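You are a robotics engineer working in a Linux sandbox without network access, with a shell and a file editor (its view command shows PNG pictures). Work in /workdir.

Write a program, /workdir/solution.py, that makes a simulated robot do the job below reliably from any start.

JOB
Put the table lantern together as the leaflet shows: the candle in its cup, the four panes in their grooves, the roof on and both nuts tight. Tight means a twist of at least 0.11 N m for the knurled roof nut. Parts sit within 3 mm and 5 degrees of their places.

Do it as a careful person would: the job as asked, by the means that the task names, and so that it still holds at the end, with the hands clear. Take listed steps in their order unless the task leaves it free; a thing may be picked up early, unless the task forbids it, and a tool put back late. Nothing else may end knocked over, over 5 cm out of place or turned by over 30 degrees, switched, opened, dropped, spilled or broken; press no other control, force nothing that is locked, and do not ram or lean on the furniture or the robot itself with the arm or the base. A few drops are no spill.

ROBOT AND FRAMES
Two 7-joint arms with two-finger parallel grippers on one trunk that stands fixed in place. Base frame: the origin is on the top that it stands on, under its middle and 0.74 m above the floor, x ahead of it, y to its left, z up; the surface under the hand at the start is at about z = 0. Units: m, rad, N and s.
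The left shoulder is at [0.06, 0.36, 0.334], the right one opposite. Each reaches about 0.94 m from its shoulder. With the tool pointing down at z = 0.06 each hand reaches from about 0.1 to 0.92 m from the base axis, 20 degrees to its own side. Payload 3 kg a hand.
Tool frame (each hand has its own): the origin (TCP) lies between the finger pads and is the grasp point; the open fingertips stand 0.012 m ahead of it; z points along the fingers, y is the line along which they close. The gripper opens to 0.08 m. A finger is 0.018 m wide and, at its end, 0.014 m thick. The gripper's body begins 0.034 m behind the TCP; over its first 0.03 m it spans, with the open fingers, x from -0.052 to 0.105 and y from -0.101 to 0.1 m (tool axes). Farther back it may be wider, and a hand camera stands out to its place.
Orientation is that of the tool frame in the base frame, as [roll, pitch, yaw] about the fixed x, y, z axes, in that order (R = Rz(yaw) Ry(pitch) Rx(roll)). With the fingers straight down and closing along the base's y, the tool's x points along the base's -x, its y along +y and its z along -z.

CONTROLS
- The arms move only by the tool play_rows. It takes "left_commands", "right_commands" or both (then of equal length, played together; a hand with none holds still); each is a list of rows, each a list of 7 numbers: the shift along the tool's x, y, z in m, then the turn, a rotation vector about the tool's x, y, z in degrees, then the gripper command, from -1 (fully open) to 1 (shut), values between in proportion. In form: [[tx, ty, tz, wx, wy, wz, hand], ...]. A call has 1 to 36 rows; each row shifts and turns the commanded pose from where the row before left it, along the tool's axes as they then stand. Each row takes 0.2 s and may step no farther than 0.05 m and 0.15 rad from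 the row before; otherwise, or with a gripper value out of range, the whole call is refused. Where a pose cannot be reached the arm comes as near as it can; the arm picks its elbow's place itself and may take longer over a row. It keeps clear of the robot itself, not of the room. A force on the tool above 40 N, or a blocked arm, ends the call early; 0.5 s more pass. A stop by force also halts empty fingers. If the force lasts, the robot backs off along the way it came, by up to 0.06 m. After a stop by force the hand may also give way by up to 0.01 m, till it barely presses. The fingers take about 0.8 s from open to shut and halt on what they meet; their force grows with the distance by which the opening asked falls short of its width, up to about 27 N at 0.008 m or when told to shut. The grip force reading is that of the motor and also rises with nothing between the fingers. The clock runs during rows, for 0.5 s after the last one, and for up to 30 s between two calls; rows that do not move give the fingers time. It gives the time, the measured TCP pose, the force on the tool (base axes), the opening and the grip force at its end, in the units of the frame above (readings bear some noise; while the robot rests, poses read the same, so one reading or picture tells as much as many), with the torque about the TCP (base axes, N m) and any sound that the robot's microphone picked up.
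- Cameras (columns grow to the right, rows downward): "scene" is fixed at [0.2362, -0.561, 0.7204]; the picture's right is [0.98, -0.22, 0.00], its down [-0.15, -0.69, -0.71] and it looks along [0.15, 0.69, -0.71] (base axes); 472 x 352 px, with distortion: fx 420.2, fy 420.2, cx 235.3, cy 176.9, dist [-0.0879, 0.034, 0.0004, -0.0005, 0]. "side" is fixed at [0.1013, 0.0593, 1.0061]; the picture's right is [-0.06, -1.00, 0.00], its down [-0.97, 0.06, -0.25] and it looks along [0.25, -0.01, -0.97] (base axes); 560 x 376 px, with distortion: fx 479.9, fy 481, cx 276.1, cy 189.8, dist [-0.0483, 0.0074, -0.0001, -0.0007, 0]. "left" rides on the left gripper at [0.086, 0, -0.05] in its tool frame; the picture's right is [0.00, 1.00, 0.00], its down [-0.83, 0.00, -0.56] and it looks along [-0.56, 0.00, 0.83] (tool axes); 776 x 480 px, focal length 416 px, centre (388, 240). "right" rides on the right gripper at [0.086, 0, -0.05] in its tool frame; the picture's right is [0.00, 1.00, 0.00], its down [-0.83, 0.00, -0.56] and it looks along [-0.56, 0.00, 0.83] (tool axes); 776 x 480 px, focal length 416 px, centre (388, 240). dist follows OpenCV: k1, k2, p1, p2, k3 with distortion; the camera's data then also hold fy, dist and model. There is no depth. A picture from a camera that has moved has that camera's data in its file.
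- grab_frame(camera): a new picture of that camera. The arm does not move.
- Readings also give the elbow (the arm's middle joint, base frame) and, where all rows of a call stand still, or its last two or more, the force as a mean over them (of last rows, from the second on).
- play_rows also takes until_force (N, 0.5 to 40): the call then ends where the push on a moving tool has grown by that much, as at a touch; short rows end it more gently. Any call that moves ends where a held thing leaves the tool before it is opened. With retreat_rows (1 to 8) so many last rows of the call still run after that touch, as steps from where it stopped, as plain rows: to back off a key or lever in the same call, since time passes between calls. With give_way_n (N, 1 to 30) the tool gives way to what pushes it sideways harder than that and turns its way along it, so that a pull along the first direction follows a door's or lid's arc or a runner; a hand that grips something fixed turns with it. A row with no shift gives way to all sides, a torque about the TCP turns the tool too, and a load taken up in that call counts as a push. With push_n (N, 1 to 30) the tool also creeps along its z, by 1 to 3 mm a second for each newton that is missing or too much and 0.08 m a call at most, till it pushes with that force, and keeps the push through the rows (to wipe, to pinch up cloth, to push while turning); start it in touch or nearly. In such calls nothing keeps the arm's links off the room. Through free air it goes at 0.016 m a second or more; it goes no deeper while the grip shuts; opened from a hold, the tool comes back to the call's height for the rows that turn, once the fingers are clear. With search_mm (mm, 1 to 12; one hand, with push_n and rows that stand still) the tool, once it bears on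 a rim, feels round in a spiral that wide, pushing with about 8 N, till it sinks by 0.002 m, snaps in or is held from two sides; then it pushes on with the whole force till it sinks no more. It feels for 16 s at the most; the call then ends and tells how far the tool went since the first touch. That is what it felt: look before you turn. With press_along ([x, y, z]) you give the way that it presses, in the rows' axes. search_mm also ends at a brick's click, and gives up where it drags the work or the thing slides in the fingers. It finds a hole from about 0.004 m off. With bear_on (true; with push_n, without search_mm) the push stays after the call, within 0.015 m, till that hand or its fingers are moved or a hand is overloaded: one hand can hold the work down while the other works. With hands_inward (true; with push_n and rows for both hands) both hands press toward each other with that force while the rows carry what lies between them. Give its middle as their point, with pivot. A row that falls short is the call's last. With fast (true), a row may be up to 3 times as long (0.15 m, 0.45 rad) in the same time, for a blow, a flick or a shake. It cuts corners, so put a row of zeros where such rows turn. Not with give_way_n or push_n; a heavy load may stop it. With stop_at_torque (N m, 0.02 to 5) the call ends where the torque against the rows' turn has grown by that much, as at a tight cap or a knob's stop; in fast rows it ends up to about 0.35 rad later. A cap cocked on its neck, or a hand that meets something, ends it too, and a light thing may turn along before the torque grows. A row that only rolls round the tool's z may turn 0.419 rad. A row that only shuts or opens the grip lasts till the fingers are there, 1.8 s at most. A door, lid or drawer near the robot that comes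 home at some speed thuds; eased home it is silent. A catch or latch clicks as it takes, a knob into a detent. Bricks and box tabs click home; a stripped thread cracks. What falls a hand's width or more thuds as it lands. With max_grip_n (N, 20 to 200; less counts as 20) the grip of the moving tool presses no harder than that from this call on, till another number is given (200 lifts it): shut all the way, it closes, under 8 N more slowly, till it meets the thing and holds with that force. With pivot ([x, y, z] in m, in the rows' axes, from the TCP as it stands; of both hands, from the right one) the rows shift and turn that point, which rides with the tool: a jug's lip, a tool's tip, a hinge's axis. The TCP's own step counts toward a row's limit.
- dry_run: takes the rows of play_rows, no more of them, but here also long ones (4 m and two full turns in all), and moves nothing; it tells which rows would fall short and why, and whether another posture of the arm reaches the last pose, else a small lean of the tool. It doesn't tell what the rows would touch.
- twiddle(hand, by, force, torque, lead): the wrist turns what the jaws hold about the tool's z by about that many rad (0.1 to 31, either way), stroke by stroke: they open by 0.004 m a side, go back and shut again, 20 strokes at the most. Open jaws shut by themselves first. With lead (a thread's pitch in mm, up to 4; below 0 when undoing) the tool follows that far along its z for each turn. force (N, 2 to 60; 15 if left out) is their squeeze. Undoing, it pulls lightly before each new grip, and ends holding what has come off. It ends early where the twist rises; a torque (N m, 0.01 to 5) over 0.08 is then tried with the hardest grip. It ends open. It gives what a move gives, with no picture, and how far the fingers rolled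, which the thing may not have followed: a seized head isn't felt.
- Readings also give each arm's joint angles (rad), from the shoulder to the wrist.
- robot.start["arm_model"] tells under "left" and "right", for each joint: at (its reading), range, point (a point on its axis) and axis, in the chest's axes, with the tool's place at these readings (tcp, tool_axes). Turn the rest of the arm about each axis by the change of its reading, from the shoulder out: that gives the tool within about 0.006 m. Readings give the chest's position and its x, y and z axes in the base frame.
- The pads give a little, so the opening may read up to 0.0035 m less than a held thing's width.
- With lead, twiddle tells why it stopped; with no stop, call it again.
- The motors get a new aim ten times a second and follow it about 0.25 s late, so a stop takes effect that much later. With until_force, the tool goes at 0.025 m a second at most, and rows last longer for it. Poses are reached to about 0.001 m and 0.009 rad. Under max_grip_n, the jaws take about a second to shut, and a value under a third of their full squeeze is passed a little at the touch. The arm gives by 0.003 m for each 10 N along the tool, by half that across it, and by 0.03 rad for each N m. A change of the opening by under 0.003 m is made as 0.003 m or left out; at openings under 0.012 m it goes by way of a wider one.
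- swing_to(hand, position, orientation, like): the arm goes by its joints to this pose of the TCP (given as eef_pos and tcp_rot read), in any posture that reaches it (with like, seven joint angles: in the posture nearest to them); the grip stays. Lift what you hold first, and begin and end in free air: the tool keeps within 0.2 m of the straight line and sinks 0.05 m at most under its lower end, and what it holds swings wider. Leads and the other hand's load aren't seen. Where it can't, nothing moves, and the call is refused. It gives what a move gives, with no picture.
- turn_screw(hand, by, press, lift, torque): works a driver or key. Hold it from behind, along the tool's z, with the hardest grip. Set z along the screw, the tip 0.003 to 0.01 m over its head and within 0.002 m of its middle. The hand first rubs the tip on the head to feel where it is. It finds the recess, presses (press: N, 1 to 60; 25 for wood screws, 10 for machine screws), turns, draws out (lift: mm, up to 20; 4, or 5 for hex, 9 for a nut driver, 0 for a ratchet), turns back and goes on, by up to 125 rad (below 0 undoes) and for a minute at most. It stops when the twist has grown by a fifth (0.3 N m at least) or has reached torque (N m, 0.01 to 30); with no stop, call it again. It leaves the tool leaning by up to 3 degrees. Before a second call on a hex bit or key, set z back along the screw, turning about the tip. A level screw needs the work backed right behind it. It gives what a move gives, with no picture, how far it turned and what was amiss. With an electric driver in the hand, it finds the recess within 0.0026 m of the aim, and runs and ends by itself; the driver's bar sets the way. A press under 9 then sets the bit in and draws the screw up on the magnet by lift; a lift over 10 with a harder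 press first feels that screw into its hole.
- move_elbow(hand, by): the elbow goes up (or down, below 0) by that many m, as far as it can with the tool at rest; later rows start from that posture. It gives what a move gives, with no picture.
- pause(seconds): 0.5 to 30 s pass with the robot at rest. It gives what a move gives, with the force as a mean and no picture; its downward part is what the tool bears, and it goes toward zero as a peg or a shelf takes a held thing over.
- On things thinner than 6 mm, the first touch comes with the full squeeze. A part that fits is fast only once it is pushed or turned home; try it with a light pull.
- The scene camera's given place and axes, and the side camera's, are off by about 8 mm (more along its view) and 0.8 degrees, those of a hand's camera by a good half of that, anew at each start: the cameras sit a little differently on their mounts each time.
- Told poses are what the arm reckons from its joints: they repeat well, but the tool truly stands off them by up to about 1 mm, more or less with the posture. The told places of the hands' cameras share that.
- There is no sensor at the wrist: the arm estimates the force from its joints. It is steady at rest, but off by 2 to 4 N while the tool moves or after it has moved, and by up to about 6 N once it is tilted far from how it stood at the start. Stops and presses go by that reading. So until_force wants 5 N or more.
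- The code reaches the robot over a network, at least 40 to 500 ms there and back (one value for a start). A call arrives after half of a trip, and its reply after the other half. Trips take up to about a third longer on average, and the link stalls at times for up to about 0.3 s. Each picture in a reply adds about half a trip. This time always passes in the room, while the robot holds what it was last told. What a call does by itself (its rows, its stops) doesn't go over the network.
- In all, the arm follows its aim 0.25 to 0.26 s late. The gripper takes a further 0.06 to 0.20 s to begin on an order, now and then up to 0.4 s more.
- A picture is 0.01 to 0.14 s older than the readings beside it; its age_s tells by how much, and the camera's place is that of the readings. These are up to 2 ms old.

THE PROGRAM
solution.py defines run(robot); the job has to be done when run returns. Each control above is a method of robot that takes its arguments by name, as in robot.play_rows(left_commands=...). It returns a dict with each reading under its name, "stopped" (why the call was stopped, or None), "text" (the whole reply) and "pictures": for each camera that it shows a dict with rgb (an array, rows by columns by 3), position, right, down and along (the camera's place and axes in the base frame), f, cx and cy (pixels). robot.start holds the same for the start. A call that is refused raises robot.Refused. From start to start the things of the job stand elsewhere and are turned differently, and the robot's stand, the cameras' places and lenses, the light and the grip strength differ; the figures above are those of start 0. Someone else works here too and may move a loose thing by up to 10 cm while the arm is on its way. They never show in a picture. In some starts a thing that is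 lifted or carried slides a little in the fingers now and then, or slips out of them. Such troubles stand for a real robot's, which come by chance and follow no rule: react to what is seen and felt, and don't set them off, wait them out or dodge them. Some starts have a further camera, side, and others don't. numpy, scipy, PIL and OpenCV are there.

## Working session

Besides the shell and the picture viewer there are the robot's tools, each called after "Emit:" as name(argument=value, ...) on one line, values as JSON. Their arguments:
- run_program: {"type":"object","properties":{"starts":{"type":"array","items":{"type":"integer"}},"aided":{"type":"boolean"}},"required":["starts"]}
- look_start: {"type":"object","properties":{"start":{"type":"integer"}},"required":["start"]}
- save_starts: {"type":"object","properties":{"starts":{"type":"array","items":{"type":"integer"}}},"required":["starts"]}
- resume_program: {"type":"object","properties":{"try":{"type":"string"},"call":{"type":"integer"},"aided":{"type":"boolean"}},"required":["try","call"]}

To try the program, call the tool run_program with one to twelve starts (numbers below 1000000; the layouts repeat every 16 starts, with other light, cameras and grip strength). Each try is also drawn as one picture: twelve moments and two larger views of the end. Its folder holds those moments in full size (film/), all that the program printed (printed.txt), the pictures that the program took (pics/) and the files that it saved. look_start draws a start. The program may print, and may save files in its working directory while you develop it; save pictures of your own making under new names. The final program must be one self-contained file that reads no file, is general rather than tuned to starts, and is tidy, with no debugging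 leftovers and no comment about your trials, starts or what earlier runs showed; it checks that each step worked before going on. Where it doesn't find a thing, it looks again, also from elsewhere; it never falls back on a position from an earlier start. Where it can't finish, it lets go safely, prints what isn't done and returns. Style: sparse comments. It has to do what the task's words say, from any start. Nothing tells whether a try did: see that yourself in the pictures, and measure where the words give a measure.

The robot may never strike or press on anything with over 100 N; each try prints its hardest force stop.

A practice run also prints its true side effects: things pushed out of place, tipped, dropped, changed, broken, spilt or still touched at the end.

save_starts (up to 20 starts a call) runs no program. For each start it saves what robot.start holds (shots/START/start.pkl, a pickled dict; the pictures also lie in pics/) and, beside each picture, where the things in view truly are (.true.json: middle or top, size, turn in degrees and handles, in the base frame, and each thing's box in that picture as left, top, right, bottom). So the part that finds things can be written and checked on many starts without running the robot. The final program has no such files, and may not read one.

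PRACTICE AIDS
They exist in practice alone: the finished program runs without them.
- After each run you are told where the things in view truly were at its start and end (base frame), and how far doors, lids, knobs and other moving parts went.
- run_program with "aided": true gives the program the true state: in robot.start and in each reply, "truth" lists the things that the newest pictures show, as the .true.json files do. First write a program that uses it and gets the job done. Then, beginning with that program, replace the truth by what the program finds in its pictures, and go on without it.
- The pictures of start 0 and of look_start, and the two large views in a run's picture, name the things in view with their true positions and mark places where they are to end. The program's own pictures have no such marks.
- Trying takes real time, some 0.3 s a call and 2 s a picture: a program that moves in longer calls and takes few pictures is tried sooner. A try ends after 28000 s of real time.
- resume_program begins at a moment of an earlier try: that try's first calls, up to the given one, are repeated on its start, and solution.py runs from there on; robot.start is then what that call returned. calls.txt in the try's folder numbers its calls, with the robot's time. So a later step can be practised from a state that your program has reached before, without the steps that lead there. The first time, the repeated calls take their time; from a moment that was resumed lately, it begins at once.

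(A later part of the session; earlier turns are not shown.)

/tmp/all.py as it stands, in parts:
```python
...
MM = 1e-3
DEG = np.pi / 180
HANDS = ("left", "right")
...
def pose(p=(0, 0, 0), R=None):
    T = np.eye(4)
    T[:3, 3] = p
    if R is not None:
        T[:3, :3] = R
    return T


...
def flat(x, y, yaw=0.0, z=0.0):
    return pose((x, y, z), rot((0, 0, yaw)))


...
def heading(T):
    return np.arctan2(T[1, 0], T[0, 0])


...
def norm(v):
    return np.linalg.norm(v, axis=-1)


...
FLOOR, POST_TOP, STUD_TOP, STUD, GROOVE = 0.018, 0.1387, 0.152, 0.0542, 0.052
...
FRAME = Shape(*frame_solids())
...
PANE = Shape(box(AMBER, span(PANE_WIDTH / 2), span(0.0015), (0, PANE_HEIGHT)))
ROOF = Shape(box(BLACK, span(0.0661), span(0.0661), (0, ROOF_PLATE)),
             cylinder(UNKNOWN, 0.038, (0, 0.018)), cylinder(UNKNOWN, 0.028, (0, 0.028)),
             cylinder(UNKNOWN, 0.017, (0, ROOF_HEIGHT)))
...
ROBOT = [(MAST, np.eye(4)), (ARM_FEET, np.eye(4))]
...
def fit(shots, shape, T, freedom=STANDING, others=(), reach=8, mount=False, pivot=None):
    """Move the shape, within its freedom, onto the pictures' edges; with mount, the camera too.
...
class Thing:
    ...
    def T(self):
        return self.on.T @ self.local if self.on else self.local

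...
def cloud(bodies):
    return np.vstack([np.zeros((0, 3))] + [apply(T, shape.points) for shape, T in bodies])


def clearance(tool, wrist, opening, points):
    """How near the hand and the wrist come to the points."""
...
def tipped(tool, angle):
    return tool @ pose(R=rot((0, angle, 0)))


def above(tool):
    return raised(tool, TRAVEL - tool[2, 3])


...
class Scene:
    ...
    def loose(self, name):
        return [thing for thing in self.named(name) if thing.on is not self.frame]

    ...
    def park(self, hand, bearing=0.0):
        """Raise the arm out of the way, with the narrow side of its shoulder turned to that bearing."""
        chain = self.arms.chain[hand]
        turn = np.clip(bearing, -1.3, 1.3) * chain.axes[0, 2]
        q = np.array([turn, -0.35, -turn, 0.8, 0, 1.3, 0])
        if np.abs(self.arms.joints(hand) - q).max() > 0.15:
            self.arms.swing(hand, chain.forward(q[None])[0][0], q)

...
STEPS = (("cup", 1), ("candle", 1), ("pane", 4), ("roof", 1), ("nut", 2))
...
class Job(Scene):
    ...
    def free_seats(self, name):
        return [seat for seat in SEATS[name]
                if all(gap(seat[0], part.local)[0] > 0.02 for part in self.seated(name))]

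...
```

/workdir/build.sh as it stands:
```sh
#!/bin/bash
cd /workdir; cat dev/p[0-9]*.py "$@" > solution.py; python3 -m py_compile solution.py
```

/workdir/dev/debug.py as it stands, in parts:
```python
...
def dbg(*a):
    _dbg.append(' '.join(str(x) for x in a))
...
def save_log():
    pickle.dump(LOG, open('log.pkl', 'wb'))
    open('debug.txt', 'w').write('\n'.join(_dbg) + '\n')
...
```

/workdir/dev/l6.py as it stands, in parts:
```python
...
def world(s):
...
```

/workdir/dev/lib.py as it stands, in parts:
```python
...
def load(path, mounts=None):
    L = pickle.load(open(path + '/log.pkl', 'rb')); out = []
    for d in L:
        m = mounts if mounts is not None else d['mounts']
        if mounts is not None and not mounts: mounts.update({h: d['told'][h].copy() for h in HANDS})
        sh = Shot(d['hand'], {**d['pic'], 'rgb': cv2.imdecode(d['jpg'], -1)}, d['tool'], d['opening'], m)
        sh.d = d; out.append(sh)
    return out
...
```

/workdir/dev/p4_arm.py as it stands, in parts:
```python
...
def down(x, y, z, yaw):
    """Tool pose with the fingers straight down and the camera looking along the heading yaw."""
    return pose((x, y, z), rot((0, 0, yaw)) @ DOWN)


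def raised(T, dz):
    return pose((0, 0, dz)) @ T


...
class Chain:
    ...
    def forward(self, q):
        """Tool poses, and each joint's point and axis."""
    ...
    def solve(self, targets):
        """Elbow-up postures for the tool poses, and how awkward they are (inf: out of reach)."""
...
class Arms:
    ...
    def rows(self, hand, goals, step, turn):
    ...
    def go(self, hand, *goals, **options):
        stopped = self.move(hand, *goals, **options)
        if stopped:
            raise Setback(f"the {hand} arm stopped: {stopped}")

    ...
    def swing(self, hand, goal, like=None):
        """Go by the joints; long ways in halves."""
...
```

View /workdir/my/a.png

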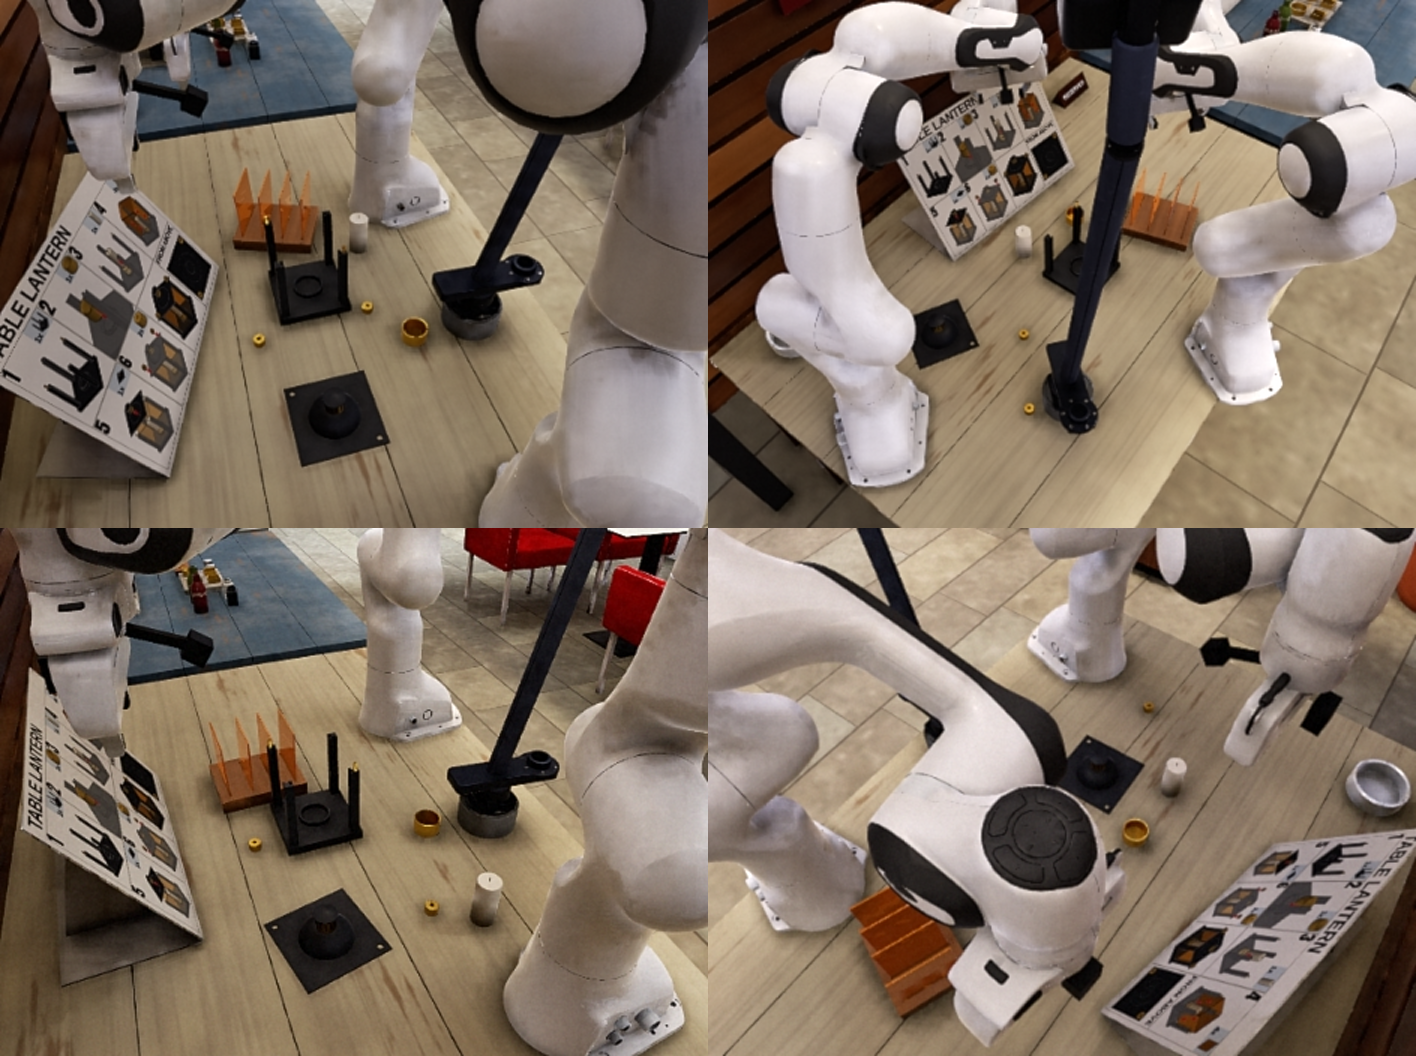

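```bash
cd /workdir/dev && cat > l11.py <<'E'
from l6 import *
lib.dbg=lambda *a:None
s=int(sys.argv[1]); xy=np.array(eval(sys.argv[2]))*MM
J=world(s)
for name,count in STEPS[:4]:
    for th in J.loose(name):
        th.local=J.free_seats(name)[0][0]; th.on=J.frame
nut=min(J.loose('nut'),key=lambda t:norm(t.T[:2,3]-xy))
P=cloud(t.body for t in J.things if t is not nut); O=cloud(ROBOT)
for hand in HANDS:
    ch=J.arms.chain[hand]; res=[]
    ways=[(a,l) for a in range(0,360,5) for l in (0,-5,5,-10,10,-15,15,-20,20,-25,25,33,-33,45)]
    tools=[tipped(flat(*nut.T[:2,3])@down(0,0,0.0155+min(abs(l)*0.00013,0.003),a*DEG),l*DEG) for a,l in ways]
    q,c=ch.solve([*tools,*map(above,tools)]); w=ch.forward(q)[1][:,5]; c=c.reshape(2,-1)
    for i,t in enumerate(tools):
        if np.isfinite(c[0,i]):
            res.append((min(clearance(t,w[i],0.03,P),clearance(t,w[i],0.03,O)),clearance(t,w[i],0.03,P),clearance(t,w[i],0.03,O),ways[i],c[:,i],q[i]))
    print(hand,len(res))
    for r in sorted(res,key=lambda r:-r[0])[:10]: print('  ',round(r[1]*1000,1),round(r[2]*1000,1),*r[3:])
E
python3 l11.py 10 170,-62; python3 l11.py 11 -6,78
```

```text
left 915
   3.6 12.3 (295, -20) [0.42 0.04] [ 1.47  0.51 -0.09  2.7   0.12 -0.4   0.14]
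   2.8 3.3 (305, -25) [0.91 0.12] [ 1.78  0.57 -0.34  2.71  0.1  -0.49  0.46]
   1.8 18.3 (300, -20) [0.39 0.04] [ 1.54  0.51 -0.13  2.69  0.18 -0.39  0.21]
   1.7 7.3 (290, -20) [0.44 0.04] [ 1.39  0.5  -0.04  2.7   0.06 -0.41  0.07]
   0.5 3.3 (305, -20) [0.35 0.04] [ 1.62  0.51 -0.18  2.69  0.23 -0.37  0.29]
   -0.4 18.5 (300, -15) [0.06 0.01] [ 1.52  0.47 -0.14  2.67  0.12 -0.25  0.24]
   -0.4 9.0 (285, -20) [0.45 0.04] [ 1.32  0.5  -0.    2.7   0.   -0.41  0.01]
   5.0 -1.3 (305, -33) [4.19 0.35] [ 0.96  0.45  0.29  2.47 -2.47  0.41 -3.61]
   -1.5 3.3 (305, -15) [0.07 0.01] [ 1.59  0.47 -0.18  2.67  0.15 -0.23  0.32]
   -1.8 13.0 (285, -15) [0.06 0.  ] [ 1.32  0.47 -0.    2.68  0.   -0.26  0.01]
right 963
   4.4 9.6 (300, -25) [0.39  inf] [ 1.47  0.31 -0.17  2.7  -0.54  0.51 -3.41]
   3.6 12.3 (295, -20) [0.39  inf] [ 1.44  0.29 -0.17  2.74 -0.47  0.41 -3.43]
   2.9 2.6 (295, -25) [0.31  inf] [ 1.45  0.31 -0.15  2.69 -0.48  0.53 -3.39]
   1.8 18.5 (300, -20) [0.5 inf] [ 1.46  0.29 -0.2   2.75 -0.53  0.4  -3.45]
   1.7 7.3 (290, -20) [0.29  inf] [ 1.42  0.29 -0.15  2.73 -0.41  0.43 -3.4 ]
   1.0 3.5 (290, -25) [0.23  inf] [ 1.42  0.31 -0.13  2.68 -0.41  0.55 -3.37]
   0.5 3.3 (305, -20) [0.62  inf] [ 1.48  0.29 -0.21  2.75 -0.6   0.38 -3.47]
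   -0.4 18.5 (300, -15) [0.77  inf] [ 1.49  0.29 -0.25  2.79 -0.48  0.28 -3.52]
   -0.4 9.0 (285, -20) [0.2  1.07] [ 1.39  0.29 -0.13  2.73 -0.35  0.44 -3.37]
   -0.9 3.6 (285, -25) [0.16 0.91] [ 1.4   0.31 -0.12  2.68 -0.36  0.56 -3.35]
left 962
   40.0 9.5 (275, -10) [1.58 0.87] [ 1.37  0.47  0.61  2.98  0.73 -0.52 -0.26]
   40.0 9.2 (280, -10) [1.54 0.84] [ 1.42  0.46  0.59  2.97  0.76 -0.51 -0.18]
   40.0 8.4 (285, -10) [1.51 0.79] [ 1.46  0.46  0.57  2.97  0.79 -0.5  -0.1 ]
   40.0 6.7 (270, -10) [1.62 0.86] [ 1.33  0.48  0.63  2.98  0.71 -0.52 -0.35]
   40.0 5.4 (270, -5) [1.6  0.51] [ 1.31  0.45  0.7   2.91  1.01 -0.37 -0.61]
   40.0 4.9 (275, -5) [1.56 0.5 ] [ 1.35  0.44  0.67  2.91  1.01 -0.37 -0.51]
   40.0 4.7 (265, -5) [1.63 0.51] [ 1.28  0.46  0.72  2.91  1.01 -0.38 -0.71]
   40.0 4.6 (290, -10) [1.47 0.74] [ 1.5   0.45  0.55  2.96  0.83 -0.48 -0.03]
   40.0 4.3 (280, -5) [1.52 0.49] [ 1.39  0.43  0.64  2.91  1.01 -0.36 -0.41]
   40.0 4.1 (115, 45) [3.13  inf] [ 2.22  0.29 -0.15  2.9  -2.27  0.78  0.09]
right 913
   40.0 4.1 (115, 45) [0.01 0.01] [ 1.83  0.7  -0.04  1.95 -0.14  1.27 -0.13]
   40.0 1.8 (120, 45) [0.02 0.02] [ 1.86  0.69 -0.06  1.96 -0.18  1.26 -0.17]
   40.0 0.8 (125, 45) [0.03 0.03] [ 1.89  0.68 -0.07  1.98 -0.22  1.24 -0.21]
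   40.0 -0.5 (110, 45) [0.01 0.01] [ 1.79  0.7  -0.03  1.94 -0.1   1.29 -0.09]
   40.0 -0.8 (130, 45) [0.04 0.04] [ 1.92  0.67 -0.08  2.   -0.27  1.21 -0.24]
   40.0 -2.9 (40, 45) [0.17 0.14] [1.36 0.62 0.17 2.15 0.53 1.03 0.4 ]
   40.0 -4.0 (35, 45) [0.21 0.16] [1.33 0.6  0.19 2.18 0.59 0.99 0.42]
   40.0 -5.7 (135, 45) [0.06 0.06] [ 1.95  0.67 -0.1   2.02 -0.31  1.19 -0.28]
   40.0 -6.3 (45, 45) [0.14 0.12] [1.39 0.63 0.15 2.12 0.48 1.07 0.37]
   40.0 -6.3 (225, -33) [0.12 0.08] [ 1.44  0.54  0.15  2.25  0.45  0.83 -2.72]
```

```bash
cd /workdir/dev && python3 - <<'E'
s=open('l11.py').read()
s=s.replace("ways=[(a,l) for a in range(0,360,5) for l in (0,-5,5,-10,10,-15,15,-20,20,-25,25,33,-33,45)]","ways=[(a,l,o) for a in range(0,360,5) for l in (0,-10,10,-15,-20,20,-25,33,45) for o in (0,-4,4)]")
s=s.replace("down(0,0,0.0155+min(abs(l)*0.00013,0.003),a*DEG),l*DEG) for a,l in ways","down(0,0,0.0155+min(abs(l)*0.00013,0.003),a*DEG)@pose((o*MM,0,0)),l*DEG) for a,l,o in ways")
s=s.replace("O=cloud(ROBOT)","O=cloud(ROBOT); P=np.vstack([P*(1,1,k) for k in (1,0.8,0.6,0.4)])")
open('l11.py','w').write(s)
E
python3 l11.py 10 170,-62
```

```text
left 1754
   2.7 5.8 (290, -20, 4) [0.47 0.05] [ 1.4   0.5  -0.04  2.71  0.06 -0.42  0.08]
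   2.7 1.3 (305, -25, 4) [0.95 0.14] [ 1.79  0.57 -0.35  2.72  0.1  -0.5   0.48]
   0.9 7.8 (285, -20, 4) [0.48 0.05] [ 1.32  0.5  -0.    2.71  0.   -0.42  0.01]
   0.7 12.3 (295, -20, 0) [0.42 0.04] [ 1.47  0.51 -0.09  2.7   0.12 -0.4   0.14]
   0.7 8.5 (295, -20, 4) [0.45 0.05] [ 1.47  0.5  -0.08  2.71  0.13 -0.41  0.14]
   0.7 17.7 (295, -15, 4) [0.07 0.  ] [ 1.46  0.47 -0.09  2.69  0.09 -0.26  0.16]
   -0.5 11.2 (290, -15, 4) [0.08 0.  ] [ 1.39  0.47 -0.05  2.69  0.04 -0.27  0.08]
   -0.5 7.3 (290, -20, 0) [0.44 0.04] [ 1.39  0.5  -0.04  2.7   0.06 -0.41  0.07]
   -0.6 3.3 (305, -25, 0) [0.91 0.12] [ 1.78  0.57 -0.34  2.71  0.1  -0.49  0.46]
   -0.7 8.1 (280, -20, 4) [0.48 0.05] [ 1.25  0.5   0.04  2.71 -0.05 -0.42 -0.07]
right 1845
   2.7 5.8 (290, -20, 4) [0.29  inf] [ 1.42  0.3  -0.15  2.72 -0.4   0.43 -3.4 ]
   1.8 6.0 (300, -25, 4) [0.39  inf] [ 1.47  0.31 -0.16  2.69 -0.53  0.52 -3.42]
   2.7 1.8 (290, -25, 4) [0.23  inf] [ 1.43  0.32 -0.13  2.67 -0.41  0.55 -3.37]
   1.2 2.5 (285, -25, 4) [0.16 0.89] [ 1.41  0.32 -0.11  2.67 -0.35  0.57 -3.35]
   0.9 7.8 (285, -20, 4) [0.2  1.04] [ 1.4   0.3  -0.13  2.72 -0.34  0.45 -3.37]
   0.7 12.3 (295, -20, 0) [0.39  inf] [ 1.44  0.29 -0.17  2.74 -0.47  0.41 -3.43]
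   0.7 8.5 (295, -20, 4) [0.39  inf] [ 1.45  0.3  -0.17  2.73 -0.46  0.42 -3.43]
   0.7 17.7 (295, -15, 4) [0.6 inf] [ 1.46  0.29 -0.21  2.78 -0.41  0.3  -3.49]
   0.7 2.6 (295, -25, 0) [0.31  inf] [ 1.45  0.31 -0.15  2.69 -0.48  0.53 -3.39]
   -0.5 11.2 (290, -15, 4) [0.44  inf] [ 1.43  0.29 -0.19  2.77 -0.36  0.31 -3.45]
```

```bash
cd /workdir && cat > dev/t11.py <<'E'
def run(robot):
    J = Job(robot); A = J.arms
    try:
        for hand in HANDS:
            A.go(hand, raised(A.aim[hand], 0.12)); J.park(hand)
        hand = 'left'; ch = A.chain[hand]
        dbg(ch.limits.T)
        for a, l in ((275, -10), (290, -10), (275, -5), (280, 0), (275, -20), (300, -15), (310, -20), (260, -10), (250, -20)):
            tool = tipped(flat(-0.006, 0.078) @ down(0, 0, 0.0155 + min(abs(l) * 0.00013, 0.003), a * DEG), l * DEG)
            q, c = ch.solve([above(tool), tool]); dbg('CAND', a, l, q, c)
            try:
                A.swing(hand, above(tool))
            except Setback as e:
                dbg('no', e); continue
            dbg(robot.dry_run(left_commands=A.rows(hand, [raised(tool, 0.05), tool], 0.25, 1.0))['text'])
    finally:
        save_log()
E
./build.sh dev/debug.py dev/t11.py
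```

```text
(no output)
```

Emit:
run_program(starts=[11])

```text
start 11: the program ran to its end; ended at 31 s after 23 calls; force stops 0; side effects: none; picture: runs/026_start11/film.png
truly, at the start (base frame, m): candle cup middle [0.454, -0.128, 0.013], turned -65.0 degrees; lantern candle middle [0.382, 0.01, 0.039], turned -87.0 degrees; amber pane middle [0.359, -0.377, 0.065], turned -34.0 degrees; amber pane middle [0.381, -0.343, 0.065], turned -34.0 degrees; amber pane middle [0.404, -0.31, 0.065], turned -34.0 degrees; amber pane middle [0.428, -0.274, 0.065], turned -34.0 degrees; lantern roof middle [0.211, 0.228, 0.029], turned -168.0 degrees; knurled roof nut middle [-0.006, 0.078, 0.007], turned -55.0 degrees; knurled roof nut middle [0.162, 0.055, 0.007], turned -36.0 degrees; leaflet middle [0.589, 0.055, 0.133], turned -55.0 degrees; pane rack middle [0.393, -0.325, 0.013], turned -34.0 degrees; lantern frame middle [0.298, -0.105, 0.076], turned -50.0 degrees
truly, at the end (base frame, m): candle cup middle [0.454, -0.128, 0.013], turned -65.0 degrees; lantern candle middle [0.382, 0.01, 0.039], turned -87.0 degrees; amber pane middle [0.359, -0.377, 0.065], turned -34.0 degrees; amber pane middle [0.381, -0.343, 0.065], turned -34.0 degrees; amber pane middle [0.404, -0.31, 0.065], turned -34.0 degrees; amber pane middle [0.428, -0.274, 0.065], turned -34.0 degrees; lantern roof middle [0.211, 0.228, 0.029], turned -168.0 degrees; knurled roof nut middle [-0.006, 0.078, 0.007], turned -55.0 degrees; knurled roof nut middle [0.162, 0.055, 0.007], turned -36.0 degrees
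```

```bash
cd /workdir && cat runs/026_start11/debug.txt | sed 's/  */ /g; s/F \[.*open [0-9.]* [0-9.]*//' | cut -c1-420
```

```text
 [1 1.6] play_rows left p [586.8 8.3 416.5] r [ 0.03 -0. -0.03]  q [ 0.53 0.23 0.06 1.55 -0.02 1.36 0.6 ] 
 [2 4.4] swing_to left p [ 341.8 359.6 1090.3] r [ -0.23 -79.7 -0.04]  q [ 0.01 -0.35 -0. 0.8 -0.01 1.3 0. ] 
 [3 6.1] play_rows right p [ 405.7 -321.5 434.9] r [ 0.02 -0.06 0.02]  q [ 0.03 -0.68 0.06 2.43 0.04 1.38 0.07] 
 [4 9.6] swing_to right p [ 341.6 -359.5 1090.1] r [ -0.11 -79.53 -0.07]  q [-0.01 -0.35 0. 0.79 0. 1.31 0. ] 
[[-2.86 -1.73 -2.86 0.1 -2.86 -0.58 -3.65]
 [ 2.86 1.73 2.86 3.04 2.86 3.12 2.08]]
CAND 275 -10 [[ 2.19 -1.03 -0.35 2.92 -0.43 1.1 0.67]
 [ 1.37 0.47 0.61 2.98 0.73 -0.52 -0.26]] [0.87 1.58]
 [5 12.9] swing_to left p [352.6 84.3 762.5] r [-21.34 -39.15 -31.58]  q [ 1.05 -0.69 -0.15 1.86 -0.18 1.19 0.31] 
 [6 15.6] swing_to left p [ -6.4 78.3 320.1] r [ -7.42 -8.05 -84.89]  q [ 2.17 -1.03 -0.33 2.92 -0.41 1.09 0.65] 
every row is in reach
CAND 290 -10 [[ 2.09 -0.99 -0.23 2.92 -0.35 1.09 0.88]
 [ 1.5 0.45 0.55 2.96 0.83 -0.48 -0.03]] [0.74 1.47]
 [7 16.9] swing_to left p [ -5.6 78.2 320. ] r [ -6.13 -8.59 -69.76]  q [ 2.07 -0.99 -0.21 2.92 -0.33 1.09 0.86] 
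left hand would fall short: row 3 (row 3: the arm would meet the robot's body; short by 0.023 m and 0.0 rad; no clear posture reaches the last pose from here; it does with the tool turned by [-0.105, -0.227, 0.035] rad about the base axes)
CAND 275 -5 [[ 1.81 -0.92 0. 2.89 -0.03 1.09 0.34]
 [ 1.35 0.44 0.67 2.91 1.01 -0.37 -0.51]] [0.5 1.56]
 [8 18.7] swing_to left p [ -6.1 78.1 320.2] r [ -3.69 -4.38 -84.7 ]  q [ 1.77 -0.92 0.04 2.89 0. 1.09 0.32] 
left hand would fall short: row 3 (row 3: the arm would meet the robot's body; short by 0.03 m and 0.0 rad; no clear posture reaches the last pose from here; it does with the tool turned by [-0.175, -0.192, 0.017] rad about the base axes)
CAND 280 0 [[ 1.8 -0.85 0. 2.83 -0. 1.16 0.4 ]
 [ 1.74 0.32 0.29 2.89 0.98 -0.11 -0.36]] [0.31 1.09]
 [9 19.9] swing_to left p [ -5.8 78. 320.2] r [ -0. -0.16 -80.13]  q [ 1.76 -0.85 0.04 2.83 0.03 1.16 0.37] 
left hand would fall short: row 3 (row 3: the arm would meet the robot's body; short by 0.034 m and 0.0 rad; no clear posture reaches the last pose from here; it does with the tool turned by [-0.157, -0.209, 0.0] rad about the base axes)
CAND 275 -20 [[ 2.69 -1.44 -0.72 2.96 -1.02 1.42 1.12]
 [ 1.18 0.31 0.45 2.77 -2.56 0.32 -3.62]] [1.88 4.6 ]
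 [10 22.2] swing_to left p [ -6.1 78.2 320.4] r [-14.79 -16.04 -84.26]  q [ 2.6 -1.36 -0.67 2.97 -0.95 1.32 1.06] 
left hand would fall short: row 1, 2, 3 (row 1: joint 4 at its end (1 is at the shoulder); short by 0.084 m and 0.0 rad; no clear posture reaches the last pose from here; it does with the tool turned by [-0.017, 0.244, -0.087] rad about the base axes)
CAND 300 -15 [[ 2.37 -1.07 -0.43 2.91 -0.66 1.2 1.31]
 [ 1.42 0.3 0.22 2.76 -2.15 0.24 -3.57]] [1.02 3.18]
 [11 23.8] swing_to left p [ -5.7 78.6 320.1] r [ -7.78 -13.66 -59.65]  q [ 2.36 -1.07 -0.42 2.92 -0.65 1.2 1.3 ] 
left hand would fall short: row 2 (row 2: joint 2, 4 at its end (1 is at the shoulder); short by 0.116 m and 0.0 rad; another posture of the arm reaches the last pose)
CAND 310 -20 [[ 2.43 -1.07 -0.42 2.91 -0.75 1.26 1.57]
 [ 1.63 0.27 0.1 2.79 -2.05 0.32 -3.4 ]] [1.07 2.31]
 [12 25.1] swing_to left p [ -5.7 77.9 319.8] r [ -8.62 -18.62 -49.36]  q [ 2.35 -1.04 -0.35 2.92 -0.68 1.21 1.52] 
left hand would fall short: row 2, 3 (row 2: joint 2, 4 at its end (1 is at the shoulder); short by 0.116 m and 0.0 rad; another posture of the arm reaches the last pose)
CAND 260 -10 [[ 1.4 -1.06 0.4 2.93 0.42 1.09 -0.28]
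 [ 1.23 0.5 0.69 2.99 0.68 -0.53 -0.55]] [0.94 1.72]
 [13 28.6] swing_to left p [ -5.9 78.2 320. ] r [ -8.46 -7.26 -99.51]  q [ 1.4 -1.06 0.4 2.93 0.41 1.09 -0.27] 
left hand would fall short: row 2, 3 (row 2: joint 2, 4 at its end (1 is at the shoulder); short by 0.106 m and 0.0 rad; no clear posture reaches the last pose from here; it does with the tool turned by [-0.052, -0.262, 0.052] rad about the base axes)
CAND 250 -20 [[ 0.82 -1.59 0.8 2.96 1.1 1.52 -0.96]
 [ 2.49 0.33 -0.5 2.76 2.72 0.29 -2.59]] [2.08 4.46]
 [14 30.6] swing_to left p [ -5.8 78. 320.1] r [ -19.27 -13.54 -109.02]  q [ 0.83 -1.58 0.8 2.96 1.09 1.51 -0.95] 
left hand would fall short: row 1, 2, 3 (row 1: joint 2, 4 at its end (1 is at the shoulder); short by 0.081 m and 0.0 rad; another posture of the arm reaches the last pose)
```

```bash
cd /workdir/dev && cat > l12.py <<'E'
# frame fit in the pictures after each pane, and with the roof in hand
from lib import *
import re
for run in sys.argv[1:]:
    S=load(run); txt=open(run+'/debug.txt').read()
    cal=re.findall(r'calibrated \w+ \[ *(\S+) +(\S+) .*?\] (\S+)',txt)[-1]
    T0=flat(float(cal[0])*MM,float(cal[1])*MM,float(cal[2])*DEG); print(run,cal)
    for i,sh in enumerate(S):
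        tr={t['name'].split()[-1]:t for t in sh.d['truth'] or []}
        if 'frame' not in tr or i<20: continue
        if sh.d['tag'].endswith('verify') and 'roof' in tr and tr['roof']['centre'][2]>0.1: break
        if sh.d['tag'].endswith('verify') or sh.opening>0.03 and sh.opening<0.035 and sh.d['tag'].endswith('sight'):
            panes=[(PANE,flat(*t['centre'][:2],t['yaw']*DEG,FLOOR)) for t in sh.d['truth'] if t['name'].endswith('pane') and norm(np.subtract(t['centre'][:2],T0[:2,3]))<0.06 and t['centre'][2]<0.09]
            oth=panes+[(ROOF,flat(*tr['roof']['centre'][:2],tr['roof']['yaw']*DEG,tr['roof']['centre'][2]-0.0285))] if 'roof' in tr else panes
            T,s=fit([sh],FRAME,T0,others=oth,reach=10)
            print(' ',i,sh.hand,sh.d['tag'][-6:],len(panes),T[:2,3]*1000,round(heading(T)/DEG,2),round(s,2),'true',tr['frame']['centre'][:2],tr['frame']['yaw'])
E
python3 l12.py ../runs/025_start{1,3,4}
```

```text
../runs/025_start1 ('336.11', '-162.39', '93.95511274067938')
  23 left verify 0 [ 335.26 -162.94] 94.05 0.97 true [0.335, -0.163] -86.0
  29 left verify 1 [ 335.3  -163.16] 94.05 0.99 true [0.335, -0.163] -86.0
  35 left verify 2 [ 335.38 -162.89] 94.1 0.93 true [0.335, -0.163] -86.0
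  41 left verify 3 [ 335.25 -162.82] 94.04 0.97 true [0.335, -0.163] -86.0
  47 right verify 4 [ 336.08 -162.09] 93.95 0.91 true [0.335, -0.163] -86.0
  56 right /sight 4 [ 335.98 -161.46] 93.78 0.66 true [0.335, -0.163] -86.0
../runs/025_start3 ('305.61', '-175.73', '84.15036622573164')
  23 left verify 0 [ 305.53 -175.68] 84.19 0.99 true [0.306, -0.175] -96.0
  29 left verify 0 [ 305.32 -175.36] 84.21 0.91 true [0.306, -0.175] -96.0
  35 left verify 1 [ 305.89 -175.36] 84.22 0.97 true [0.306, -0.175] -96.0
  41 right verify 2 [ 305.26 -175.85] 84.22 0.97 true [0.306, -0.175] -96.0
  47 right verify 3 [ 305.5  -175.85] 84.19 0.95 true [0.306, -0.175] -96.0
  53 left verify 4 [ 305.41 -175.5 ] 84.18 0.91 true [0.306, -0.175] -96.0
  57 left /sight 4 [ 304.99 -176.39] 83.91 0.74 true [0.306, -0.175] -96.0
  60 left /sight 4 [ 304.99 -176.13] 83.75 0.7 true [0.306, -0.175] -96.0
  63 left /sight 4 [ 305.36 -176.  ] 83.88 0.77 true [0.306, -0.175] -96.0
../runs/025_start4 ('325.05', '-187.89', '84.84453835100065')
  26 left verify 0 [ 324.33 -189.05] 84.66 0.97 true [0.325, -0.188] -95.0
  32 left verify 0 [ 324.61 -188.96] 84.67 0.97 true [0.325, -0.188] -95.0
  41 right verify 1 [ 324.94 -188.12] 84.81 0.99 true [0.325, -0.188] -95.0
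  47 right verify 2 [ 324.92 -187.65] 84.73 0.96 true [0.325, -0.188] -95.0
  53 left verify 3 [ 324.63 -189.39] 84.74 0.92 true [0.325, -0.188] -95.0
  59 left verify 4 [ 324.33 -188.54] 84.66 0.94 true [0.325, -0.188] -95.0
```

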